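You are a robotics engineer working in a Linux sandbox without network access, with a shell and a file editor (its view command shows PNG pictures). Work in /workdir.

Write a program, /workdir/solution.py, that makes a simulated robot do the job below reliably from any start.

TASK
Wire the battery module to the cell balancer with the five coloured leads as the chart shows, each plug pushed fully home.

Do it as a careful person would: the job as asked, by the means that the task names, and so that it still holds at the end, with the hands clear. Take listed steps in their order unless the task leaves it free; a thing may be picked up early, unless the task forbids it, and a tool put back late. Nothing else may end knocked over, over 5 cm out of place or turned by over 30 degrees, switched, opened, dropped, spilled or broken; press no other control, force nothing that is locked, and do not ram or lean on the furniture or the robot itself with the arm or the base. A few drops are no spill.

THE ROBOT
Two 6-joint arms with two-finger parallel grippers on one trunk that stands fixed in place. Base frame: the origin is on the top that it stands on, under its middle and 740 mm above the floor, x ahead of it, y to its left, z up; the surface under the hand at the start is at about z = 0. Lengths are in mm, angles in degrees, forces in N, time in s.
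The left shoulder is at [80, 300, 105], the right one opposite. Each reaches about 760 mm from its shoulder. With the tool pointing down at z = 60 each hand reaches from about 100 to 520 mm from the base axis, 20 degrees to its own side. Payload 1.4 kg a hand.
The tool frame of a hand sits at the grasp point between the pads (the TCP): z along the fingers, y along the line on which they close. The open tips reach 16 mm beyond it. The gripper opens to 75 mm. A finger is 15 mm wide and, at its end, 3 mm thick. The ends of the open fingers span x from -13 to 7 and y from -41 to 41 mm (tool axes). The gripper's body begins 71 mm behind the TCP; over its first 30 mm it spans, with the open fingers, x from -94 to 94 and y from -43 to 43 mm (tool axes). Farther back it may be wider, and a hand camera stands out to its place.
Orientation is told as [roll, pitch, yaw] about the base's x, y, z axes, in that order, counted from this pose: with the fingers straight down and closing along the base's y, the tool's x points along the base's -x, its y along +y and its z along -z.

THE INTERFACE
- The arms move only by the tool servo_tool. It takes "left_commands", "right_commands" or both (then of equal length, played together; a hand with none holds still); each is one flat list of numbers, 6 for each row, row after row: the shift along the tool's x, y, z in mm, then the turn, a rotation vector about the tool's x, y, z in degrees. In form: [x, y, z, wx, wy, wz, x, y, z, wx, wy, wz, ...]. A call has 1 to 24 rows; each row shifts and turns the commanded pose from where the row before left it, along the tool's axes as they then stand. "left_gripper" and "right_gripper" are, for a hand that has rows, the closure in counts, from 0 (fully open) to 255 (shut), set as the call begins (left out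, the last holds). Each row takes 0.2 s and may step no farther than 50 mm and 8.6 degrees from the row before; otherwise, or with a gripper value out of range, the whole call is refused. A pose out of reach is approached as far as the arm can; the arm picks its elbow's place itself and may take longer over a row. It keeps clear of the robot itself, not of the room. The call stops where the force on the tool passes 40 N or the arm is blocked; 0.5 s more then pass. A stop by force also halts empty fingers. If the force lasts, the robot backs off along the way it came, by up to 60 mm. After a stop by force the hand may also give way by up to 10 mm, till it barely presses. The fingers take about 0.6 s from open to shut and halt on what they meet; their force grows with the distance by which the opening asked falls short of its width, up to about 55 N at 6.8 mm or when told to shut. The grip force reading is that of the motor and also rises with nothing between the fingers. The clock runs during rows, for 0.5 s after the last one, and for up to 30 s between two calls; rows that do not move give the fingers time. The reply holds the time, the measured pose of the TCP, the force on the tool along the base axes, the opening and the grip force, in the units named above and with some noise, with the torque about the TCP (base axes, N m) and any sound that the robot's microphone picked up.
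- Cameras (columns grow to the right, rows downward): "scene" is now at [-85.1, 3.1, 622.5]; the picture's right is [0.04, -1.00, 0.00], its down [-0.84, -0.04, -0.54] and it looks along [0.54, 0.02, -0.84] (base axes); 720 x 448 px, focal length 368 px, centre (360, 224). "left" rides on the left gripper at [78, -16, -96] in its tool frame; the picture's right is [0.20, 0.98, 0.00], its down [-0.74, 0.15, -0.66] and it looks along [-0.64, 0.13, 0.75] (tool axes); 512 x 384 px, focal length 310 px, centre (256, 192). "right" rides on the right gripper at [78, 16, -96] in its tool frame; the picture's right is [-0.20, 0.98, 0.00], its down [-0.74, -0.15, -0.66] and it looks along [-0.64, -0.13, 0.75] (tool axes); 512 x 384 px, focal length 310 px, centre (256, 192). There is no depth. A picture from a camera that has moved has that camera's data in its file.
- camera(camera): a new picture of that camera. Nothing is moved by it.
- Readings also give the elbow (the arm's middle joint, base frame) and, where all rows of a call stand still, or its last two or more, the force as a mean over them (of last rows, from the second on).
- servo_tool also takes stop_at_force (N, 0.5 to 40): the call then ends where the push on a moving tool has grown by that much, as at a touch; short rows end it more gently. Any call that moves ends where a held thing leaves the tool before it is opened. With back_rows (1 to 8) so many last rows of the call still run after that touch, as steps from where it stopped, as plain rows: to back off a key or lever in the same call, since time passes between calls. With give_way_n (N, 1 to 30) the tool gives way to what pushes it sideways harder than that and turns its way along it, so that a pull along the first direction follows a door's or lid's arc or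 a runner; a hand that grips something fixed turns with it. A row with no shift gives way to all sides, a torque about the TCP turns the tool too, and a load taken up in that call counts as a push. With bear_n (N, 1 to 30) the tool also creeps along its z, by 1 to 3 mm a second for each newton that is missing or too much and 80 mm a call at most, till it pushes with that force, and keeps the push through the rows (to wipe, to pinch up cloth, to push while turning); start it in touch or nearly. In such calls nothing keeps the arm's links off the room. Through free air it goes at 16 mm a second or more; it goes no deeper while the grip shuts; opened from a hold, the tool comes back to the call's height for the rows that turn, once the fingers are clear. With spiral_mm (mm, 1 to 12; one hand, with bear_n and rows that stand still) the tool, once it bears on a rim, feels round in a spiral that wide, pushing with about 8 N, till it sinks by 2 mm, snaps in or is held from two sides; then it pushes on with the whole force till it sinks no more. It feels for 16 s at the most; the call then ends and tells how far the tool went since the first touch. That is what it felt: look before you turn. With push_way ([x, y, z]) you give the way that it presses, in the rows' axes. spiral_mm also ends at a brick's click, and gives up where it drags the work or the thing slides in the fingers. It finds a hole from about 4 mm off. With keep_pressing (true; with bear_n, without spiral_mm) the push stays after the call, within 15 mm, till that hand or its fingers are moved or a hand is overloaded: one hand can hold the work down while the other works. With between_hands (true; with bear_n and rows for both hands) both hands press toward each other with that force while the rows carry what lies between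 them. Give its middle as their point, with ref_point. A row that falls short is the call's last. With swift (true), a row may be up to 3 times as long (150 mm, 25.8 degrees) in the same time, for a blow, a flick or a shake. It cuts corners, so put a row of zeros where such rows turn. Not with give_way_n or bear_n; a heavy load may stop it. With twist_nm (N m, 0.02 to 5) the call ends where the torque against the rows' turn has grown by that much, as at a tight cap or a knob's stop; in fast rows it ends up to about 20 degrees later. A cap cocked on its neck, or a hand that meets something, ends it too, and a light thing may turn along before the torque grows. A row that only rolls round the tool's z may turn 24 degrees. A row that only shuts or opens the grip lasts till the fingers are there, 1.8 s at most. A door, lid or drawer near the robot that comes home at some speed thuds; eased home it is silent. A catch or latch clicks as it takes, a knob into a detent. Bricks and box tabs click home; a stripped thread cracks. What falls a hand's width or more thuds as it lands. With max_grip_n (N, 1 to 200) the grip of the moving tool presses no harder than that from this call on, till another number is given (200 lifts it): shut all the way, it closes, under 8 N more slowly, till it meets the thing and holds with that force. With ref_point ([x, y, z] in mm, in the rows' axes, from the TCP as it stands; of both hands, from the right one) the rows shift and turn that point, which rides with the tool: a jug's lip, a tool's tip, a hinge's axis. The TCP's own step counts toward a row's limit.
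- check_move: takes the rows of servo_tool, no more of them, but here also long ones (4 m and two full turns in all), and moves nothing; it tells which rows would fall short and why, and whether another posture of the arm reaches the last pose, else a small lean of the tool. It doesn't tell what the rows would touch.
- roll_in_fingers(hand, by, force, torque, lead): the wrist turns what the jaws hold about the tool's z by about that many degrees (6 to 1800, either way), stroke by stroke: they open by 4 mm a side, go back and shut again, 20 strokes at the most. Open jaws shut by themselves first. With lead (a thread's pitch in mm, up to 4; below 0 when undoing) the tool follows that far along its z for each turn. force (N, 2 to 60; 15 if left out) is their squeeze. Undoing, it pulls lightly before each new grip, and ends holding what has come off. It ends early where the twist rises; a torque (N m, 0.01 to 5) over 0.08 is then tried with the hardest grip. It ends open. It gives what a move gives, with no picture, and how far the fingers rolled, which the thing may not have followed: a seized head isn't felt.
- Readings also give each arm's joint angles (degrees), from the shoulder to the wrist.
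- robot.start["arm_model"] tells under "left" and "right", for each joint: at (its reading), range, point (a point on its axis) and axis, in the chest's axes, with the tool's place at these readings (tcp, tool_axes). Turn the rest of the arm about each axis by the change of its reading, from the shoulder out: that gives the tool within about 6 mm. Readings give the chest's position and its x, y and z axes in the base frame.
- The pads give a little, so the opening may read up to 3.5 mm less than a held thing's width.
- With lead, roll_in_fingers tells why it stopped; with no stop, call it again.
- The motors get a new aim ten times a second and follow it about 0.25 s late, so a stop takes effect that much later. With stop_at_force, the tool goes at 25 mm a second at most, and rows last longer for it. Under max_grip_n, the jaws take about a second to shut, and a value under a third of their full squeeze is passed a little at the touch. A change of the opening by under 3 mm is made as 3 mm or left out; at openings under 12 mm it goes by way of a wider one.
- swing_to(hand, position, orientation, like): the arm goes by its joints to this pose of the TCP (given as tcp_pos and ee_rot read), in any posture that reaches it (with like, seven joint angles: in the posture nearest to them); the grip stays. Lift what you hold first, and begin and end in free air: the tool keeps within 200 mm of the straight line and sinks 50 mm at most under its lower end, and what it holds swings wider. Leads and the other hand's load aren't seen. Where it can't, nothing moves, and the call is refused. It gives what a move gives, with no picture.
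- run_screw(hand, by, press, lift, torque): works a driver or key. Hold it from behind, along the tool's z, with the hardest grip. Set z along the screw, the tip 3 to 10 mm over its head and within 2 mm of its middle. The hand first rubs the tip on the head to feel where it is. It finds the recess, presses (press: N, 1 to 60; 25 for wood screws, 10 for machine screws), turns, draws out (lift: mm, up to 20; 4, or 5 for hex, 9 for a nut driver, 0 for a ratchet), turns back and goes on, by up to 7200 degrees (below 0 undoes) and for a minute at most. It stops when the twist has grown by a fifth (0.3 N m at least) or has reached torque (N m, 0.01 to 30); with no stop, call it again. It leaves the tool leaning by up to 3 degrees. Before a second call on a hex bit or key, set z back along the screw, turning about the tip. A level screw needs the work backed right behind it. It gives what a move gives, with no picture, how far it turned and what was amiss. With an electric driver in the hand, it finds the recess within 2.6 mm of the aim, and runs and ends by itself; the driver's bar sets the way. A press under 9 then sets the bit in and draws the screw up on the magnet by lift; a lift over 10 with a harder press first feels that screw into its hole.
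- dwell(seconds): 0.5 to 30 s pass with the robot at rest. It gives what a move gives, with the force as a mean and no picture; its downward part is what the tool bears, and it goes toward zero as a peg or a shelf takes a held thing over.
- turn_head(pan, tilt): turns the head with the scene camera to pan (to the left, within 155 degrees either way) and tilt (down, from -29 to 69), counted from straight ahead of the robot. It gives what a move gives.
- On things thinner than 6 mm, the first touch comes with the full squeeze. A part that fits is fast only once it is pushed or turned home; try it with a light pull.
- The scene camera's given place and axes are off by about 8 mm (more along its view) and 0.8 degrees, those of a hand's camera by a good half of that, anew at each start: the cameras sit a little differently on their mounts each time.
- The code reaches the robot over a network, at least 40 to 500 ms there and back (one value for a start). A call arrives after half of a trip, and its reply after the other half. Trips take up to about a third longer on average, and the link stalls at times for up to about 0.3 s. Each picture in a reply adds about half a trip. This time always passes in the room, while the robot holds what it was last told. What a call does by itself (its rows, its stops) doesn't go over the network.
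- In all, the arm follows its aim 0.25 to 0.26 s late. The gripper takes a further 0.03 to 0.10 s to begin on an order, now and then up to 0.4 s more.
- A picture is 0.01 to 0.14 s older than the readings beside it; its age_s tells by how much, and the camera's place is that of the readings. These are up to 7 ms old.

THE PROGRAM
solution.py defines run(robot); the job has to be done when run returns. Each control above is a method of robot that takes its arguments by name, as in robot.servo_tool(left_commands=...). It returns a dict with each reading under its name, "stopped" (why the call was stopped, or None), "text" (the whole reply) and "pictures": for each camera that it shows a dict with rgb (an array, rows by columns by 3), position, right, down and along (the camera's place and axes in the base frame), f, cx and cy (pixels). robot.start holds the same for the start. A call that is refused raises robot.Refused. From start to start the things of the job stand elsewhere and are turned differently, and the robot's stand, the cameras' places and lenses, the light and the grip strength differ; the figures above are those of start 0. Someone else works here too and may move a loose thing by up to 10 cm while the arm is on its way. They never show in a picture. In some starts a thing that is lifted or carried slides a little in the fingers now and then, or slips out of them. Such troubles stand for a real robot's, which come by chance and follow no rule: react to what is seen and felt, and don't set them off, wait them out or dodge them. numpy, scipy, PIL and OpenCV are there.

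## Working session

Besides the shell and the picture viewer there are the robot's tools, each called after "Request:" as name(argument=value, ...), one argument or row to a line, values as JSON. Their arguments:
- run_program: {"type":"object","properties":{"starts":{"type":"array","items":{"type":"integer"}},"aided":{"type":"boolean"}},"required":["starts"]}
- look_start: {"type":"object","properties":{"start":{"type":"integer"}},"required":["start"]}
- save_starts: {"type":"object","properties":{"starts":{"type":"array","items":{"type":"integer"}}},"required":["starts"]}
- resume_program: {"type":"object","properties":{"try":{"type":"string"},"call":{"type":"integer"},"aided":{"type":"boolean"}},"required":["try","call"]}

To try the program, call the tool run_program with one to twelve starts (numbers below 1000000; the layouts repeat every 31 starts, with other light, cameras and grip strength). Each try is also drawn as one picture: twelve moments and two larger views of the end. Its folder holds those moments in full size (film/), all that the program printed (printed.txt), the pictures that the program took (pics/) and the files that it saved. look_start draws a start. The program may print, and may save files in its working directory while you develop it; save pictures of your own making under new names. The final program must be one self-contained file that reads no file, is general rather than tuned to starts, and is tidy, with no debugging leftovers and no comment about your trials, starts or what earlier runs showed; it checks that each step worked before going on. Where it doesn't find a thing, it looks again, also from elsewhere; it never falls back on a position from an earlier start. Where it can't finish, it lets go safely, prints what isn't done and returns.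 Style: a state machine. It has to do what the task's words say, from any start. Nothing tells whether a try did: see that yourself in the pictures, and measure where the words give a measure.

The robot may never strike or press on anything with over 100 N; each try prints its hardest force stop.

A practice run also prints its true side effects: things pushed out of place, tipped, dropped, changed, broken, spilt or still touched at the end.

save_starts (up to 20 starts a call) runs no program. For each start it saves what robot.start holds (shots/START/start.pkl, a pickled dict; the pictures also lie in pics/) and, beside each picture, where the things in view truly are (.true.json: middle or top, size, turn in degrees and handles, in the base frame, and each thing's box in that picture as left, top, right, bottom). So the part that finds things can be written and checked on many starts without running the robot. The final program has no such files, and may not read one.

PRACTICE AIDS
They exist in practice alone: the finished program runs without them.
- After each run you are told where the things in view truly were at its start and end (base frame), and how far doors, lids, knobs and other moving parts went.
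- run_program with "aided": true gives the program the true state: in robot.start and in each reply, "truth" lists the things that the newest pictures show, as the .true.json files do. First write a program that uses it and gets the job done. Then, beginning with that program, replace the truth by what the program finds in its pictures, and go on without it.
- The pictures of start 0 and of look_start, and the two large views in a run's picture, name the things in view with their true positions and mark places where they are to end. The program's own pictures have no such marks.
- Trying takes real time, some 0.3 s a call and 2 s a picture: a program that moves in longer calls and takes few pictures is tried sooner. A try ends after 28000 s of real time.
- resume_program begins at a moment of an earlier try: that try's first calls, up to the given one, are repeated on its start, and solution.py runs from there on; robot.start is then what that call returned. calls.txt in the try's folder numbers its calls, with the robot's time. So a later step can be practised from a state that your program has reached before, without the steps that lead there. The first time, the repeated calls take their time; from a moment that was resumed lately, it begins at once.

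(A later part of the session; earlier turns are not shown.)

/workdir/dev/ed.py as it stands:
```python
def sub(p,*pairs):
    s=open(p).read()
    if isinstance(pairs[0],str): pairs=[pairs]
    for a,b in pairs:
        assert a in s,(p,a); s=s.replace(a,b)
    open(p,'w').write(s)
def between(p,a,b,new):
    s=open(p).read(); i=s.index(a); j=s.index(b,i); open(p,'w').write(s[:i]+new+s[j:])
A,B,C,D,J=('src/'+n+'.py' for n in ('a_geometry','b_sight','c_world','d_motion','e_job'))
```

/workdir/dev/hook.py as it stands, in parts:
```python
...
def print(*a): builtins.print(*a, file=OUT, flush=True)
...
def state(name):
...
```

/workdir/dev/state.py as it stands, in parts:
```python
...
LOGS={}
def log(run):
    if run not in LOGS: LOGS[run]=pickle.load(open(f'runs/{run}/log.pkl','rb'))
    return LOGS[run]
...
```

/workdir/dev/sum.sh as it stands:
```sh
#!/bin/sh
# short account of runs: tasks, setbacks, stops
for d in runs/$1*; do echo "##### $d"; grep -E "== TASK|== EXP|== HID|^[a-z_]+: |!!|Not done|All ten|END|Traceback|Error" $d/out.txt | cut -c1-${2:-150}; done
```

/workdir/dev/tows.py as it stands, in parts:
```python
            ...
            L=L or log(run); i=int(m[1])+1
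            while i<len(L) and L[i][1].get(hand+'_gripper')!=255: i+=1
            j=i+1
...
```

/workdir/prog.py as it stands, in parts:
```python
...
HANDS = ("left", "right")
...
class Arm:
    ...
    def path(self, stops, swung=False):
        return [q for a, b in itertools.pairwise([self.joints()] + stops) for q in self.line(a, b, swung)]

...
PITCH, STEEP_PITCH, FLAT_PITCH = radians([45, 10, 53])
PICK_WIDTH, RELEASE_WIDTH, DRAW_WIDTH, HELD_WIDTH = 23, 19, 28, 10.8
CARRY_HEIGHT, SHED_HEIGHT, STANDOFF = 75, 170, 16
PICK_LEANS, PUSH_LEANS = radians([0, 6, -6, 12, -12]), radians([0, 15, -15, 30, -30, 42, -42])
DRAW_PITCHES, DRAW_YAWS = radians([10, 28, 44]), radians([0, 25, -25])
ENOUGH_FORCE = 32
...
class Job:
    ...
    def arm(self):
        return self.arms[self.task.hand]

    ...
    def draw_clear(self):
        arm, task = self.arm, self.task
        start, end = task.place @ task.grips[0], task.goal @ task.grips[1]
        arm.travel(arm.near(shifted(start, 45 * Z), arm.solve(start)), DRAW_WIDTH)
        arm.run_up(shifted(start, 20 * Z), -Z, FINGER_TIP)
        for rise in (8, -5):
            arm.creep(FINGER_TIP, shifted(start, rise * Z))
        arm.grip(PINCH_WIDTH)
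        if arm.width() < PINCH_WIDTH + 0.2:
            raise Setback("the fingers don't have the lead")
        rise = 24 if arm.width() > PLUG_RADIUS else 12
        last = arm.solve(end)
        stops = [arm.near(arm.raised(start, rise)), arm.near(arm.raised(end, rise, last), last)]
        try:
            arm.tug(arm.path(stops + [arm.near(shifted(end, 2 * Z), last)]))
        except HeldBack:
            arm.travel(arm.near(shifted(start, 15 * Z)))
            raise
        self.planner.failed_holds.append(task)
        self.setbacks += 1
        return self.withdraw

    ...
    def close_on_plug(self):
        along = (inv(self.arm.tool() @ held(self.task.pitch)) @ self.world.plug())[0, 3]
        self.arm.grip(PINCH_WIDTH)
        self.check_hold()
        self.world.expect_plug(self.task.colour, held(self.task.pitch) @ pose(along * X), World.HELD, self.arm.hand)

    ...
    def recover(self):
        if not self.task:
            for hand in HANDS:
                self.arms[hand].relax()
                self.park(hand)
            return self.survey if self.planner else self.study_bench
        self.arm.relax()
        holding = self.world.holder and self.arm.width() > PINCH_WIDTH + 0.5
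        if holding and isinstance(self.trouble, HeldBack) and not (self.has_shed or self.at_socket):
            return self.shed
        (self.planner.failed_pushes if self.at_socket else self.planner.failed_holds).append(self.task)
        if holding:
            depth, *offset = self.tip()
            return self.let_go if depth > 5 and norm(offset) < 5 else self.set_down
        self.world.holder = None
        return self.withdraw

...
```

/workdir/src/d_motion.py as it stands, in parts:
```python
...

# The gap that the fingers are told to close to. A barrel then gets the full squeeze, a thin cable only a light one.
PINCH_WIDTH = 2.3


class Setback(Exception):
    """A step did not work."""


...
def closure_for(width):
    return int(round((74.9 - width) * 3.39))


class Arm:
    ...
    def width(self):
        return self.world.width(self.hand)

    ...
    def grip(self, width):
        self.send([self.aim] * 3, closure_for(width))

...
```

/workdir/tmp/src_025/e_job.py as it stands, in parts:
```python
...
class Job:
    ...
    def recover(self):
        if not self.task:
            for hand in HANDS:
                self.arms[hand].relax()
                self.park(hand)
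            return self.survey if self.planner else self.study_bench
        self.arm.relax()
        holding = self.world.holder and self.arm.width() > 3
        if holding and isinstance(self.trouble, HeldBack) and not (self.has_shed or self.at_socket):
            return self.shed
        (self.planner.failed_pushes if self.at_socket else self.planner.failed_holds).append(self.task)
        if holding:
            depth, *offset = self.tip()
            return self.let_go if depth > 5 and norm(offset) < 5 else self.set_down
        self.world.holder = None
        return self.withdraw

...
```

Request:
run_program(
  starts=[130,161,165,158,174,185,181,179],
  aided=true,
)

```text
start 130: the program ran to its end; ended at 810 s after 508 calls; force stops 0; side effects: none; picture: runs/028_start130/film.png
truly, at the start (base frame, mm): black balance lead middle [207.0, 124.0, 2.0]; black banana plug middle [317.0, 133.0, 6.0], turned -104.0 degrees; black banana plug middle [300.0, 65.0, 6.0], turned -104.0 degrees; white balance lead middle [232.0, -160.0, 2.0]; white banana plug middle [333.0, -116.0, 6.0], turned -86.0 degrees; white banana plug middle [338.0, -186.0, 6.0], turned -86.0 degrees; yellow balance lead middle [340.0, 255.0, 2.0]; yellow banana plug middle [418.0, 333.0, 6.0], turned -64.0 degrees; yellow banana plug middle [449.0, 270.0, 6.0], turned -64.0 degrees; blue balance lead middle [368.0, -277.0, 2.0]; blue banana plug middle [477.0, -287.0, 6.0], turned -114.0 degrees; blue banana plug middle [449.0, -351.0, 6.0], turned -114.0 degrees; red balance lead middle [201.0, -24.0, 2.0]; red banana plug middle [299.0, 24.0, 6.0], turned -82.0 degrees; red banana plug middle [309.0, -45.0, 6.0], turned -82.0 degrees; tapped module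 middle [481.0, 81.0, 57.0], turned -92.0 degrees
truly, at the end (base frame, mm): black balance lead middle [321.0, 42.0, 19.0]; black banana plug middle [406.0, 151.0, 40.0], turned -91.0 degrees; black banana plug middle [410.0, -70.0, 40.0], turned -90.0 degrees; white balance lead middle [320.0, 6.0, 19.0]; white banana plug middle [405.0, 117.0, 40.0], turned -91.0 degrees; white banana plug middle [410.0, -104.0, 40.0], turned -90.0 degrees; yellow balance lead middle [330.0, -23.0, 31.0]; yellow banana plug middle [410.0, -138.0, 40.0], turned -90.0 degrees; yellow banana plug middle [404.0, 83.0, 40.0], turned -91.0 degrees; blue balance lead middle [332.0, -58.0, 31.0]; blue banana plug middle [410.0, -172.0, 40.0], turned -90.0 degrees; blue banana plug middle [403.0, 49.0, 40.0], turned -91.0 degrees; red balance lead middle [320.0, -97.0, 18.0]; red banana plug middle [402.0, 15.0, 40.0], turned -91.0 degrees; red banana plug middle [410.0, -206.0, 40.0], turned -90.0 degrees
seated 10 setbacks 4

start 161: the program ran to its end; ended at 793 s after 485 calls; force stops 0; side effects: none; picture: runs/028_start161/film.png
truly, at the start (base frame, mm): black balance lead middle [207.0, 124.0, 2.0]; black banana plug middle [317.0, 133.0, 6.0], turned -104.0 degrees; black banana plug middle [300.0, 65.0, 6.0], turned -104.0 degrees; white balance lead middle [232.0, -160.0, 2.0]; white banana plug middle [333.0, -116.0, 6.0], turned -86.0 degrees; white banana plug middle [338.0, -186.0, 6.0], turned -86.0 degrees; yellow balance lead middle [340.0, 255.0, 2.0]; yellow banana plug middle [418.0, 333.0, 6.0], turned -64.0 degrees; yellow banana plug middle [449.0, 270.0, 6.0], turned -64.0 degrees; blue balance lead middle [368.0, -277.0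, 2.0]; blue banana plug middle [477.0, -287.0, 6.0], turned -114.0 degrees; blue banana plug middle [449.0, -351.0, 6.0], turned -114.0 degrees; red balance lead middle [201.0, -24.0, 2.0]; red banana plug middle [299.0, 24.0, 6.0], turned -82.0 degrees; red banana plug middle [309.0, -45.0, 6.0], turned -82.0 degrees; tapped module middle [481.0, 81.0, 57.0], turned -92.0 degrees
truly, at the end (base frame, mm): black balance lead middle [321.0, 42.0, 19.0]; black banana plug middle [406.0, 151.0, 40.0], turned -91.0 degrees; black banana plug middle [410.0, -70.0, 40.0], turned -90.0 degrees; white balance lead middle [320.0, 6.0, 19.0]; white banana plug middle [405.0, 117.0, 40.0], turned -91.0 degrees; white banana plug middle [410.0, -104.0, 40.0], turned -90.0 degrees; yellow balance lead middle [329.0, -22.0, 31.0]; yellow banana plug middle [410.0, -138.0, 40.0], turned -91.0 degrees; yellow banana plug middle [404.0, 83.0, 40.0], turned -91.0 degrees; blue balance lead middle [331.0, -57.0, 30.0]; blue banana plug middle [410.0, -172.0, 40.0], turned -90.0 degrees; blue banana plug middle [403.0, 49.0, 40.0], turned -91.0 degrees; red balance lead middle [320.0, -96.0, 18.0]; red banana plug middle [402.0, 15.0, 40.0], turned -91.0 degrees; red banana plug middle [410.0, -206.0, 40.0], turned -90.0 degrees
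seated 10 setbacks 2

start 165: the program ran to its end; ended at 1036 s after 566 calls; force stops 0; side effects: none; picture: runs/028_start165/film.png
truly, at the start (base frame, mm): black balance lead middle [256.0, 80.0, 4.0]; black banana plug middle [359.0, 122.0, 6.0], turned -84.0 degrees; black banana plug middle [361.0, 52.0, 6.0], turned -87.0 degrees; white balance lead middle [224.0, -159.0, 2.0]; white banana plug middle [327.0, -121.0, 6.0], turned -88.0 degrees; white banana plug middle [329.0, -191.0, 6.0], turned -88.0 degrees; yellow balance lead middle [304.0, 247.0, 2.0]; yellow banana plug middle [412.0, 227.0, 6.0], turned -119.0 degrees; yellow banana plug middle [378.0, 166.0, 6.0], turned -119.0 degrees; blue balance lead middle [325.0, -299.0, 2.0]; blue banana plug middle [424.0, -251.0, 6.0], turned -83.0 degrees; blue banana plug middle [433.0, -320.0, 6.0], turned -83.0 degrees; red balance lead middle [235.0, -7.0, 3.0]; red banana plug middle [336.0, 13.0, 6.0], turned -101.0 degrees; red banana plug middle [339.0, -58.0, 6.0], turned -99.0 degrees; tapped module middle [487.0, 78.0, 57.0], turned -90.0 degrees
truly, at the end (base frame, mm): black balance lead middle [323.0, 39.0, 19.0]; black banana plug middle [410.0, 146.0, 40.0], turned -90.0 degrees; black banana plug middle [410.0, -70.0, 40.0], turned -90.0 degrees; white balance lead middle [321.0, 3.0, 21.0]; white banana plug middle [410.0, 112.0, 40.0], turned -90.0 degrees; white banana plug middle [410.0, -104.0, 40.0], turned -90.0 degrees; yellow balance lead middle [331.0, -23.0, 32.0]; yellow banana plug middle [410.0, -138.0, 40.0], turned -90.0 degrees; yellow banana plug middle [410.0, 78.0, 40.0], turned -90.0 degrees; blue balance lead middle [333.0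, -59.0, 32.0]; blue banana plug middle [410.0, -172.0, 40.0], turned -90.0 degrees; blue banana plug middle [410.0, 44.0, 40.0], turned -90.0 degrees; red balance lead middle [323.0, -96.0, 18.0]; red banana plug middle [410.0, 10.0, 40.0], turned -90.0 degrees; red banana plug middle [410.0, -206.0, 40.0], turned -90.0 degrees
seated 10 setbacks 7

start 158: the program ran to its end; ended at 866 s after 491 calls; force stops 0; side effects: none; picture: runs/028_start158/film.png
truly, at the start (base frame, mm): black balance lead middle [210.0, 125.0, 2.0]; black banana plug middle [320.0, 135.0, 6.0], turned -103.0 degrees; black banana plug middle [304.0, 67.0, 6.0], turned -103.0 degrees; white balance lead middle [175.0, -129.0, 3.0]; white banana plug middle [249.0, -48.0, 6.0], turned -60.0 degrees; white banana plug middle [284.0, -108.0, 6.0], turned -61.0 degrees; yellow balance lead middle [356.0, 261.0, 2.0]; yellow banana plug middle [444.0, 326.0, 6.0], turned -72.0 degrees; yellow banana plug middle [465.0, 260.0, 6.0], turned -72.0 degrees; blue balance lead middle [263.0, -337.0, 2.0]; blue banana plug middle [341.0, -260.0, 6.0], turned -64.0 degrees; blue banana plug middle [372.0, -323.0, 6.0], turned -64.0 degrees; red balance lead middle [257.0, -32.0, 2.0]; red banana plug middle [361.0, 5.0, 6.0], turned -89.0 degrees; red banana plug middle [362.0, -65.0, 6.0], turned -89.0 degrees; tapped module middle [502.0, 70.0, 57.0], turned -90.0 degrees
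truly, at the end (base frame, mm): black balance lead middle [328.0, 38.0, 20.0]; black banana plug middle [425.0, 138.0, 40.0], turned -90.0 degrees; black banana plug middle [410.0, -70.0, 40.0], turned -90.0 degrees; white balance lead middle [340.0, -5.0, 33.0]; white banana plug middle [410.0, -104.0, 40.0], turned -91.0 degrees; white banana plug middle [425.0, 104.0, 40.0], turned -90.0 degrees; yellow balance lead middle [335.0, -25.0, 30.0]; yellow banana plug middle [410.0, -138.0, 40.0], turned -91.0 degrees; yellow banana plug middle [425.0, 70.0, 40.0], turned -90.0 degrees; blue balance lead middle [341.0, -62.0, 32.0]; blue banana plug middle [410.0, -172.0, 40.0], turned -90.0 degrees; blue banana plug middle [425.0, 36.0, 40.0], turned -90.0 degrees; red balance lead middle [328.0, -98.0, 17.0]; red banana plug middle [425.0, 2.0, 40.0], turned -90.0 degrees; red banana plug middle [410.0, -206.0, 40.0], turned -90.0 degrees
seated 10 setbacks 5

start 174: the program ran to its end; ended at 896 s after 488 calls; force stops 0; side effects: none; picture: runs/028_start174/film.png
truly, at the start (base frame, mm): black balance lead middle [239.0, 98.0, 2.0]; black banana plug middle [348.0, 112.0, 6.0], turned -101.0 degrees; black banana plug middle [334.0, 44.0, 6.0], turned -101.0 degrees; white balance lead middle [226.0, -108.0, 4.0]; white banana plug middle [335.0, -123.0, 6.0], turned -117.0 degrees; white banana plug middle [303.0, -185.0, 6.0], turned -115.0 degrees; yellow balance lead middle [315.0, 202.0, 2.0]; yellow banana plug middle [373.0, 295.0, 6.0], turned -51.0 degrees; yellow banana plug middle [417.0, 241.0, 6.0], turned -51.0 degrees; blue balance lead middle [330.0, -290.0, 2.0]; blue banana plug middle [440.0, -279.0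, 6.0], turned -102.0 degrees; blue banana plug middle [425.0, -347.0, 6.0], turned -102.0 degrees; red balance lead middle [240.0, -58.0, 2.0]; red banana plug middle [337.0, -8.0, 6.0], turned -81.0 degrees; red banana plug middle [350.0, -77.0, 6.0], turned -83.0 degrees; tapped module middle [520.0, 83.0, 57.0], turned -77.0 degrees
truly, at the end (base frame, mm): black balance lead middle [328.0, 29.0, 19.0]; black banana plug middle [429.0, 132.0, 40.0], turned -77.0 degrees; black banana plug middle [410.0, -70.0, 40.0], turned -90.0 degrees; white balance lead middle [349.0, -14.0, 30.0]; white banana plug middle [410.0, -104.0, 40.0], turned -90.0 degrees; white banana plug middle [437.0, 99.0, 40.0], turned -76.0 degrees; yellow balance lead middle [345.0, -32.0, 31.0]; yellow banana plug middle [410.0, -138.0, 40.0], turned -91.0 degrees; yellow banana plug middle [445.0, 66.0, 40.0], turned -77.0 degrees; blue balance lead middle [352.0, -68.0, 35.0]; blue banana plug middle [410.0, -172.0, 40.0], turned -90.0 degrees; blue banana plug middle [452.0, 33.0, 40.0], turned -77.0 degrees; red balance lead middle [345.0, -95.0, 21.0]; red banana plug middle [460.0, -1.0, 40.0], turned -77.0 degrees; red banana plug middle [410.0, -206.0, 40.0], turned -90.0 degrees
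seated 10 setbacks 3

start 185: the program ran to its end; ended at 1024 s after 562 calls; force stops 0; side effects: none; picture: runs/028_start185/film.png
truly, at the start (base frame, mm): black balance lead middle [245.0, 36.0, 3.0]; black banana plug middle [332.0, 107.0, 6.0], turned -70.0 degrees; black banana plug middle [353.0, 41.0, 6.0], turned -70.0 degrees; white balance lead middle [212.0, -99.0, 4.0]; white banana plug middle [321.0, -113.0, 6.0], turned -115.0 degrees; white banana plug middle [292.0, -176.0, 6.0], turned -117.0 degrees; yellow balance lead middle [328.0, 234.0, 2.0]; yellow banana plug middle [408.0, 309.0, 6.0], turned -65.0 degrees; yellow banana plug middle [437.0, 246.0, 6.0], turned -65.0 degrees; blue balance lead middle [337.0, -321.0, 2.0]; blue banana plug middle [444.0, -295.0, 6.0], turned -95.0 degrees; blue banana plug middle [438.0, -365.0, 6.0], turned -95.0 degrees; red balance lead middle [239.0, -37.0, 3.0]; red banana plug middle [346.0, -3.0, 6.0], turned -85.0 degrees; red banana plug middle [341.0, -71.0, 6.0], turned -94.0 degrees; tapped module middle [468.0, 74.0, 57.0], turned -90.0 degrees
truly, at the end (base frame, mm): black balance lead middle [311.0, 35.0, 18.0]; black banana plug middle [390.0, 141.0, 40.0], turned -89.0 degrees; black banana plug middle [410.0, -70.0, 40.0], turned -90.0 degrees; white balance lead middle [311.0, -3.0, 21.0]; white banana plug middle [390.0, 107.0, 40.0], turned -89.0 degrees; white banana plug middle [410.0, -104.0, 40.0], turned -90.0 degrees; yellow balance lead middle [322.0, -31.0, 34.0]; yellow banana plug middle [410.0, -138.0, 40.0], turned -91.0 degrees; yellow banana plug middle [391.0, 73.0, 40.0], turned -89.0 degrees; blue balance lead middle [323.0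, -64.0, 32.0]; blue banana plug middle [410.0, -172.0, 40.0], turned -90.0 degrees; blue banana plug middle [391.0, 39.0, 40.0], turned -89.0 degrees; red balance lead middle [313.0, -107.0, 18.0]; red banana plug middle [391.0, 5.0, 40.0], turned -89.0 degrees; red banana plug middle [410.0, -206.0, 40.0], turned -90.0 degrees
seated 10 setbacks 6

start 181: the program ran to its end; ended at 715 s after 454 calls; force stops 0; side effects: none; picture: runs/028_start181/film.png
truly, at the start (base frame, mm): black balance lead middle [207.0, 106.0, 3.0]; black banana plug middle [317.0, 109.0, 6.0], turned -107.0 degrees; black banana plug middle [296.0, 42.0, 6.0], turned -107.0 degrees; white balance lead middle [141.0, -99.0, 2.0]; white banana plug middle [237.0, -46.0, 6.0], turned -80.0 degrees; white banana plug middle [250.0, -115.0, 6.0], turned -80.0 degrees; yellow balance lead middle [277.0, 283.0, 2.0]; yellow banana plug middle [387.0, 287.0, 6.0], turned -107.0 degrees; yellow banana plug middle [367.0, 220.0, 6.0], turned -107.0 degrees; blue balance lead middle [241.0, -277.0, 2.0]; blue banana plug middle [344.0, -238.0, 6.0], turned -88.0 degrees; blue banana plug middle [346.0, -308.0, 6.0], turned -88.0 degrees; red balance lead middle [262.0, 65.0, 2.0]; red banana plug middle [372.0, 63.0, 6.0], turned -109.0 degrees; red banana plug middle [349.0, -3.0, 6.0], turned -109.0 degrees; tapped module middle [494.0, 76.0, 57.0], turned -93.0 degrees
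truly, at the end (base frame, mm): black balance lead middle [328.0, 40.0, 18.0]; black banana plug middle [420.0, 148.0, 40.0], turned -93.0 degrees; black banana plug middle [410.0, -70.0, 40.0], turned -90.0 degrees; white balance lead middle [326.0, 6.0, 21.0]; white banana plug middle [418.0, 114.0, 40.0], turned -93.0 degrees; white banana plug middle [410.0, -104.0, 40.0], turned -90.0 degrees; yellow balance lead middle [334.0, -23.0, 30.0]; yellow banana plug middle [410.0, -138.0, 40.0], turned -90.0 degrees; yellow banana plug middle [417.0, 80.0, 40.0], turned -92.0 degrees; blue balance lead middle [337.0, -58.0, 32.0]; blue banana plug middle [410.0, -172.0, 40.0], turned -90.0 degrees; blue banana plug middle [415.0, 46.0, 40.0], turned -92.0 degrees; red balance lead middle [325.0, -94.0, 18.0]; red banana plug middle [413.0, 12.0, 40.0], turned -92.0 degrees; red banana plug middle [410.0, -206.0, 40.0], turned -90.0 degrees
seated 10 setbacks 2

start 179: the program ran to its end; ended at 1030 s after 557 calls; force stops 0; side effects: none; picture: runs/028_start179/film.png
truly, at the start (base frame, mm): black balance lead middle [212.0, 110.0, 2.0]; black banana plug middle [322.0, 114.0, 6.0], turned -107.0 degrees; black banana plug middle [302.0, 47.0, 6.0], turned -107.0 degrees; white balance lead middle [215.0, -109.0, 3.0]; white banana plug middle [325.0, -118.0, 6.0], turned -112.0 degrees; white banana plug middle [296.0, -182.0, 6.0], turned -115.0 degrees; yellow balance lead middle [342.0, 249.0, 2.0]; yellow banana plug middle [447.0, 282.0, 6.0], turned -91.0 degrees; yellow banana plug middle [446.0, 212.0, 6.0], turned -91.0 degrees; blue balance lead middle [367.0, -294.0, 2.0]; blue banana plug middle [470.0, -255.0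, 6.0], turned -88.0 degrees; blue banana plug middle [472.0, -324.0, 6.0], turned -88.0 degrees; red balance lead middle [209.0, -35.0, 3.0]; red banana plug middle [313.0, 5.0, 6.0], turned -88.0 degrees; red banana plug middle [314.0, -66.0, 6.0], turned -86.0 degrees; tapped module middle [472.0, 83.0, 57.0], turned -91.0 degrees
truly, at the end (base frame, mm): black balance lead middle [316.0, 39.0, 20.0]; black banana plug middle [396.0, 152.0, 40.0], turned -90.0 degrees; black banana plug middle [410.0, -70.0, 40.0], turned -90.0 degrees; white balance lead middle [315.0, 4.0, 20.0]; white banana plug middle [395.0, 118.0, 40.0], turned -90.0 degrees; white banana plug middle [410.0, -104.0, 40.0], turned -90.0 degrees; yellow balance lead middle [325.0, -24.0, 33.0]; yellow banana plug middle [410.0, -138.0, 40.0], turned -90.0 degrees; yellow banana plug middle [395.0, 84.0, 40.0], turned -90.0 degrees; blue balance lead middle [327.0, -58.0, 31.0]; blue banana plug middle [410.0, -172.0, 40.0], turned -90.0 degrees; blue banana plug middle [394.0, 50.0, 40.0], turned -90.0 degrees; red balance lead middle [316.0, -96.0, 17.0]; red banana plug middle [394.0, 16.0, 40.0], turned -91.0 degrees; red banana plug middle [410.0, -206.0, 40.0], turned -90.0 degrees
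seated 10 setbacks 7
```

```bash
cd /workdir && sh dev/sum.sh 028 130 | grep -vE "== TASK Plugg|EXPECT|HIDDEN|gaps"; python3 - <<'EOF'
import sys,glob; sys.path.insert(0,'/workdir/dev')
from state import *
import state
for d in sorted(glob.glob('runs/028*')):
    L=log(d[5:]); print(d[5:],[(r[h+'_width'],round(r[h+'_finger_force'])) for n,k,r in L for h in HANDS if k.get(h+'_gripper')==246]); state.LOGS.clear()
EOF
```

```text
##### runs/028_start130
  == TASK Drawi white cover 0.0 (172 -154 6 h85) left DRAW to (66 -126 6 h73) cost 183
  == TASK Drawi white cover 0.0 (140 -110 6 h-20) right DRAW to (199 112 6 h-103) cost 159
carry: the plug has slipped in the fingers
  == TASK Drawi blue cover 0.0 (310 -301 6 h-56) right DRAW to (274 -436 6 h-7) cost 80
All ten plugs are home.
END t 809.5 cpu 67 setbacks 4
##### runs/028_start158
  == TASK Drawi white cover 0.0 (234 -99 6 h-9) left DRAW to (157 -120 6 h2) cost 853
  == TASK Drawi white cover 0.0 (256 -148 6 h33) right DRAW to (284 -254 6 h96) cost 385
  == TASK Drawi white cover 0.0 (237 -130 6 h69) right DRAW to (168 -90 6 h-28) cost 113
  == TASK Drawi white cover 0.0 (242 -186 6 h5) right DRAW to (229 -138 6 h-37) cost 42
      !! stop stopped in row 4 (right hand): the held thing left the tool; the commanded pose is now the measured one
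      !! stop stopped in row 1 (right hand): the held thing left the tool; the commanded pose is now the measured one
draw_clear: the arm was stopped
  == TASK Press white cover 1.0 (426 -93 40 h2) left balancer lean 0 cost 0
All ten plugs are home.
END t 866.4 cpu 92 setbacks 5
##### runs/028_start161
  == TASK Drawi white cover 0.0 (210 -114 6 h7) left DRAW to (150 108 6 h-51) cost 216
  == TASK Drawi blue cover 0.0 (327 -314 6 h-31) right DRAW to (257 -435 6 h18) cost 80
All ten plugs are home.
END t 792.6 cpu 64 setbacks 2
##### runs/028_start165
  == TASK Drawi black cover 0.0 (228 4 6 h94) left DRAW to (192 -32 6 h95) cost 35
  == TASK Drawi black cover 0.0 (204 8 6 h49) right DRAW to (149 103 6 h7) cost 65
  == TASK Drawi black cover 0.0 (258 -12 6 h-9) left DRAW to (238 65 6 h-45) cost 58
  == TASK Drawi white cover 0.0 (192 -116 6 h12) right DRAW to (132 106 6 h-43) cost 196
  == TASK Drawi white cover 0.0 (177 -62 6 h-52) left DRAW to (224 -90 6 h-37) cost 77
  == TASK Press white cover 1.0 (416 -113 40 h-1) left balancer lean 0 cost 0
  == TASK Drawi blue cover 0.0 (260 -318 6 h-76) right DRAW to (231 -425 6 h-43) cost 66
All ten plugs are home.
END t 1036.1 cpu 75 setbacks 7
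##### runs/028_start174
  == TASK Drawi white cover 0.0 (210 -52 6 h-8) left DRAW to (173 83 6 h-35) cost 83
      !! stop stopped in row 1 (left hand): the held thing left the tool; the commanded pose is now the measured one
draw_clear: the fingers don't have the lead
  == TASK Drawi white cover 0.0 (228 -55 6 h-25) left DRAW to (158 66 6 h-43) cost 90
      !! stop stopped in row 2 (left hand): the held thing left the tool; the commanded pose is now the measured one
  == TASK Drawi white cover 0.0 (185 -56 6 h40) right DRAW to (185 84 6 h5) cost 93
draw_clear: the fingers don't have the lead
      !! stop stopped in row 2 (right hand): the held thing left the tool; the commanded pose is now the measured one
All ten plugs are home.
END t 895.7 cpu 61 setbacks 3
##### runs/028_start179
  == TASK Drawi white cover 0.0 (208 -42 6 h-4) left DRAW to (164 122 6 h-34) cost 115
  == TASK Drawi white cover 0.0 (137 26 6 h-41) left DRAW to (162 70 6 h-64) cost 65
  == TASK Drawi white cover 0.0 (209 -5 6 h43) left DRAW to (209 -85 6 h96) cost 50
  == TASK Drawi white cover 0.0 (207 -100 6 h90) left DRAW to (251 -125 6 h115) cost 99
  == TASK Drawi white cover 0.0 (220 -112 6 h87) left DRAW to (195 -155 6 h71) cost 85
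  == TASK Drawi yellow cover 0.0 (286 279 6 h55) left DRAW to (258 386 6 h21) cost 81
  == TASK Drawi blue cover 0.0 (331 -328 6 h-34) right DRAW to (276 -423 6 h-5) cost 79
All ten plugs are home.
END t 1029.9 cpu 75 setbacks 7
##### runs/028_start181
  == TASK Drawi black cover 0.0 (154 46 6 h90) left DRAW to (134 123 6 h64) cost 58
      !! stop stopped in row 3 (left hand): the held thing left the tool; the commanded pose is now the measured one
  == TASK Press white cover 1.0 (409 -109 40 h-0) left balancer lean 0 cost 0
All ten plugs are home.
END t 715.3 cpu 55 setbacks 2
##### runs/028_start185
  == TASK Drawi red cover 0.0 (202 -50 6 h-57) left DRAW to (117 97 6 h-83) cost 237
      !! stop stopped in row 3 (left hand): the held thing left the tool; the commanded pose is now the measured one
  == TASK Drawi red cover 0.0 (257 107 6 h-54) left DRAW to (213 271 6 h-53) cost 349
  == TASK Drawi red cover 0.0 (174 127 6 h-158) right DRAW to (235 37 6 h-95) cost 153
  == TASK Drawi white cover 0.0 (139 56 6 h-75) left DRAW to (174 91 6 h-96) cost 143
      !! stop stopped in row 3 (left hand): the held thing left the tool; the commanded pose is now the measured one
carry: the arm was stopped
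  == TASK Drawi yellow cover 0.0 (284 182 6 h-6) left DRAW to (188 127 6 h13) cost 66
All ten plugs are home.
END t 1024.0 cpu 117 setbacks 6
028_start130 [(10.4, 48), (10.7, 50), (10.7, 45), (10.7, 46), (4.1, 2), (3.3, 7), (10.4, 50), (10.7, 49), (10.7, 44), (10.7, 43), (10.7, 44), (3.0, 7), (10.7, 50), (10.7, 42)]
028_start158 [(10.8, 45), (10.8, 40), (10.8, 37), (10.8, 44), (3.2, 7), (3.2, 7), (6.2, 45), (3.2, 3), (10.8, 44), (11.0, 45), (11.0, 44), (10.8, 45), (10.8, 46), (10.8, 44), (10.8, 46)]
028_start161 [(10.9, 47), (10.9, 49), (10.9, 52), (10.6, 42), (3.2, 8), (10.9, 53), (10.8, 44), (10.6, 50), (10.8, 44), (4.1, 4), (10.9, 50), (10.9, 44)]
028_start165 [(10.6, 47), (10.6, 54), (3.3, 7), (3.3, 7), (3.3, 5), (10.9, 52), (10.9, 52), (3.3, 9), (10.9, 56), (10.6, 50), (10.9, 44), (10.9, 45), (10.9, 45), (10.6, 51), (4.3, 6), (10.9, 50), (10.6, 52)]
028_start174 [(10.8, 42), (10.8, 42), (10.5, 44), (10.5, 49), (1.4, 58), (3.5, 1), (1.8, 57), (10.5, 44), (10.8, 50), (10.5, 43), (10.5, 42), (10.5, 43), (10.5, 42)]
028_start179 [(11.0, 44), (11.0, 46), (11.0, 48), (11.0, 46), (3.2, 8), (3.4, 5), (11.0, 45), (3.2, 7), (3.4, 5), (3.4, 4), (11.0, 41), (3.8, 5), (11.0, 46), (11.0, 47), (3.1, 7), (11.0, 46), (11.0, 47)]
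028_start181 [(10.6, 50), (10.6, 41), (3.4, 4), (10.9, 49), (10.6, 48), (10.9, 43), (10.6, 52), (10.9, 44), (10.9, 46), (10.6, 52), (10.9, 45), (10.6, 50)]
028_start185 [(10.8, 48), (10.8, 54), (3.4, 5), (3.0, 7), (10.8, 50), (10.8, 56), (10.8, 55), (4.2, 5), (10.8, 50), (10.8, 54), (10.8, 53), (3.2, 8), (10.8, 50), (11.0, 56), (10.8, 54), (10.8, 52)]
```

```bash
cd /workdir && sed -i "s/while i<len(L) and L\[i\]\[1\].get(hand+'_gripper')!=255/while i<len(L) and L[i][1].get(hand+'_gripper',0)<240/" dev/tows.py && python3 dev/tows.py 028 | cut -c10-110; python3 - <<'EOF'
import sys,glob; sys.path.insert(0,'/workdir/dev')
from state import *
import state
for run in ('028_start130','026_start130'):
    L=log(run); c=0
    for i,(n,k,r) in enumerate(L):
        for h in HANDS:
            if k.get(h+'_gripper',0)>240 and r[h+'_width']>9 and c<4: c+=1; print(run,i,[round(L[j][2].get(h+'_finger_force',-1)) for j in range(i,i+22,2)])
L=log('028_start181'); 
for i,(n,k,r) in enumerate(L):
    if r.get('stopped'): print(i,[(j,L[j][1].get('left_gripper'),L[j][2].get('left_width'),L[j][2].get('left_tcp_pos')) for j in range(i-2,i+2)])
EOF
```

```text
130 180 whi pitch 43 w 4.1 3.0 f 2 shut 3 tow 106/99 open 3 raise 0
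130 200 whi pitch 8 w 3.3 3.3 f 7 shut 4 tow 236/233 open 3 raise 0
130 409 blu pitch 14 w 3.0 3.0 f 7 shut 6 tow 111/140 open 1 raise 0
158 165 whi pitch 12 w 3.2 3.2 f 7 shut 2 tow 37/76 open 2 raise 0
158 180 whi pitch 9 w 3.2 3.2 f 7 shut 1 tow 103/110 open 2 raise 1
158 202 whi pitch 9 w 6.2 6.2 f 45 shut 22 tow 106/78 open 12 raise 9
158 225 whi pitch 10 w 3.2 3.2 f 3 shut 1 tow 0/0 open 1 raise 0
161 196 whi pitch 8 w 3.2 3.1 f 8 shut 5 tow 228/227 open 4 raise 0
161 385 blu pitch 14 w 4.1 3.3 f 4 shut 1 tow 128/139 open 2 raise 0
165 117 bla pitch 10 w 3.3 3.3 f 7 shut 3 tow 39/45 open 2 raise 0
165 132 bla pitch 13 w 3.3 3.3 f 7 shut 2 tow 77/112 open 14 raise 1
165 151 bla pitch 9 w 3.3 3.3 f 5 shut 1 tow 84/78 open 3 raise 0
165 257 whi pitch 11 w 3.3 3.3 f 9 shut 4 tow 223/229 open 3 raise 0
165 277 whi pitch 10 w 10.9 10.6 f 56 shut 2 tow 43/54 open 0 raise 0
165 470 blu pitch 9 w 4.3 3.3 f 6 shut 3 tow 83/113 open 1 raise 0
174 215 whi pitch 12 w 1.4 1.4 f 58 shut 3 tow 1/1 open 1 raise 0
174 227 whi pitch 12 w 3.5 2.1 f 1 shut 1 tow 1/139 open 0 raise 0
174 244 whi pitch 13 w 1.8 3.1 f 57 shut 2 tow 1/1 open 1 raise 0
179 175 whi pitch 12 w 3.2 3.2 f 8 shut 4 tow 170/169 open 1 raise 0
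179 192 whi pitch 13 w 3.4 3.2 f 5 shut 2 tow 45/51 open 1 raise 2
179 246 whi pitch 11 w 3.2 3.2 f 7 shut 5 tow 62/80 open 0 raise 1
179 265 whi pitch 12 w 3.4 3.2 f 5 shut 3 tow 38/52 open 1 raise 16
179 281 whi pitch 12 w 3.4 3.4 f 4 shut 4 tow 17/48 open 8 raise 1
179 333 yel pitch 11 w 3.8 3.4 f 5 shut 4 tow 90/110 open 1 raise 0
179 463 blu pitch 10 w 3.1 3.2 f 7 shut 6 tow 103/106 open 1 raise 0
181 107 bla pitch 14 w 3.4 3.4 f 4 shut 1 tow 60/77 open 1 raise 0
185 102 red pitch 11 w 3.4 3.4 f 5 shut 4 tow 124/170 open 16 raise 39
185 120 red pitch 11 w 3.0 3.2 f 7 shut 1 tow 165/172 open 2 raise 0
185 176 red pitch 14 w 10.8 10.8 f 56 shut 1 tow 18/112 open 1 raise 0
185 235 whi pitch 11 w 4.2 3.2 f 5 shut 0 tow 41/50 open 2 raise 0
185 353 yel pitch 10 w 3.2 3.2 f 8 shut 0 tow 109/109 open 6 raise 0
028_start130 30 [48, 48, -1, -1, -1, 48, 48, 48, 50, 49, 0]
028_start130 62 [50, 51, 52, 51, -1, -1, -1, 51, 51, 51, 51]
028_start130 99 [45, 45, 44, 44, 44, 44, 44, 44, -1, -1, 45]
028_start130 148 [46, 46, 45, 46, -1, -1, -1, 45, 46, 46, 45]
026_start130 30 [59, 57, -1, -1, -1, 58, 58, 58, 57, 58, 0]
026_start130 62 [58, 58, 58, 58, -1, -1, -1, 58, 58, 58, 58]
026_start130 99 [58, 59, 58, 58, 58, 58, 57, 58, 58, 0, 0]
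026_start130 130 [58, 58, 58, 58, -1, -1, -1, 58, 58, 58, 58]
107 [(105, None, 28.6, [158.7, 43.4, 23.8]), (106, None, 28.6, [159.0, 42.5, 20.1]), (107, 246, 3.4, [156.1, 42.1, 20.9]), (108, None, 3.4, [159.3, 42.2, 24.2])]
```

```bash
cd /workdir && cat > tmp/e1.py <<'EOF'
import sys; sys.path.insert(0,'dev')
from ed import *
sub(D,('''# The gap that the fingers are told to close to. A barrel then gets the full squeeze, a thin cable only a light one.
PINCH_WIDTH = 2.3


class Setback''','''
class Setback'''),('return int(round((74.9 - width) * 3.39))','return round(255 - 3.43 * width)'))
sub(J,('''        if arm.width() < PINCH_WIDTH + 0.2:
            raise Setback("the fingers don't have the lead")
''',''),('self.arm.grip(PINCH_WIDTH)','self.arm.grip(0)'),('self.arm.width() > PINCH_WIDTH + 0.5','self.arm.width() > 3'),
('''PICK_WIDTH, RELEASE_WIDTH, DRAW_WIDTH, HELD_WIDTH = 23, 19, 28, 10.8
''','''PICK_WIDTH, RELEASE_WIDTH, DRAW_WIDTH, HELD_WIDTH = 23, 19, 28, 10.8
# A cable is pinched only lightly: the thin fingertips would dig into it if they shut all the way.
PINCH_WIDTH = 2.6
'''))
EOF
python3 tmp/e1.py; head -8 src/d_motion.py; for s in 158 165 181; do grep -B22 -A1 "hasn't snapped" runs/028_start$s/out.txt | grep -E "push|feel|looked|TASK|stop|heard" | cut -c1-150; grep -B3 "TASK Press" <(grep TASK runs/028_start$s/out.txt) | tail -2; echo; done
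```

```text
# ---------------------------------------------------------------- motion


class Setback(Exception):
    """A step did not work."""


class HeldBack(Setback):
  == TASK Plugg blue cover 0.0 (393 -315 6 h-23) right module lean 0 cost -13
  == TASK Press white cover 1.0 (426 -93 40 h2) left balancer lean 0 cost 0

      looked tip [-21.3   3.4  38. ] true [-23.    3.5  37.5] p-1 h-1
      looked tip [-15.9   2.6   2.7] true [-17.    3.    2.5] p-1 h0
      looked tip [-8.2 -1.4  0.8] true [-9. -1.  0.] p-0 h0
      push (4, 0, 0) tip [ 9.5 -0.8  0.9] true [7.  0.5 0. ] p-0 h1 F [-6.6, -3.5, -1.3] bend [-4.5  1.1]
      push (10, 0, 0) tip [16.5 -1.7  1.7] true [14.  0.  0.] p-0 h0 F [-11.8, -4.6, -0.5] bend [-8.   3.4]
    feel (0, 0.3) True tip [16.5 -1.7  1.7] true [14.  0.  0.] p-0 h0
[314] t=604.8 push_home
      push (15, 0, 0) tip [20.9 -3.   2.5] true [17.  0.  0.] p-0 h0 F [-21.8, -6.7, -0.6] bend [-12.4   4.9]
  == TASK Plugg white cover 0.0 (237 -101 6 h-38) right balancer lean -30 cost 10
  == TASK Press white cover 1.0 (416 -113 40 h-1) left balancer lean 0 cost 0

      looked tip [-16.8   0.9   3. ] true [-21.    1.    2.5] p-1 h0
      looked tip [-7.6 -0.4  1.6] true [-12.    0.    1.5] p-1 h0
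      push (4, 0, 0) tip [11.1 -1.6  0.4] true [7. 0. 0.] p-0 h0 F [-5.5, -3.0, 0.3] bend [-4.   1.2]
      push (10, 0, 0) tip [18.3 -2.   1.3] true [13.  -0.5  0.5] p-1 h-1 F [-11.5, -5.6, -2.2] bend [-7.4  3.2]
    feel (0, 0.3) True tip [18.3 -2.   1.3] true [13.  -0.5  0.5] p-1 h-1
[222] t=368.7 push_home
      push (15, 0, 0) tip [21.9 -3.3  1.8] true [16.  0.  0.] p-0 h0 F [-22.1, -9.1, -0.9] bend [-12.2   4.7]
      push (20, 0, 0) tip [22.8 -4.   2.7] true [16.  0.  0.] p-0 h0 F [-24.5, -4.0, 0.1] bend [-16.1   6.5]
      push (24, 0, 0) tip [23.2 -4.6  3.1] true [16.  0.  0.] p-0 h0 F [-28.8, -7.6, -0.3] bend [-19.1   8. ]
  == TASK Plugg white cover 0.0 (250 -118 6 h7) right balancer lean -30 cost 10
  == TASK Press white cover 1.0 (409 -109 40 h-0) left balancer lean 0 cost 0
```

```bash
cd /workdir && cat dev/build.sh && wc -l src/*.py && ls && ls dev
```

```text
#!/bin/sh
cd /workdir; cat src/*.py > prog.py
if [ "$1" = final ]; then cp prog.py solution.py; else cat prog.py dev/hook.py > solution.py; echo "def LIMIT(j): j.MOST_SETBACKS = ${1:-8}" >> solution.py; fi
   238 src/a_geometry.py
   419 src/b_sight.py
   232 src/c_world.py
   258 src/d_motion.py
   771 src/e_job.py
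  1918 total
dev
pics
prog.py
runs
shots
solution.py
src
start0
tmp
tools_m.py
arch.py
ba.py
back.py
build.sh
calib.py
calib1.py
calib2.py
col.py
d3.py
dims.py
draws.py
e1.py
e2.py
e3.py
e4.py
e5.py
e6.py
e7.py
e8.py
e9.py
ed.py
evalfit.py
evalheld.py
fake.py
film.py
fing.py
fing2.py
first.py
force.py
gapq.py
heldtest.py
hook.py
hull.py
jl.py
joint.py
kin.py
layouts.py
lib0.py
mkres.sh
noise.py
opts.py
order.py
pic.py
pics.py
plan.py
plot.py
probe.py
probe_an.py
prof.py
prof2.py
pushes.py
quiet.py
reach.py
rect.py
replay.py
res17.py
rivals.py
scene0.py
seg.sh
snap.py
state.py
stats.py
stiff.py
sum.sh
t_chart.py
t_chart2.py
t_layer.py
t_plug.py
t_scene.py
task.py
touch.py
tows.py
tq.py
track.py
```

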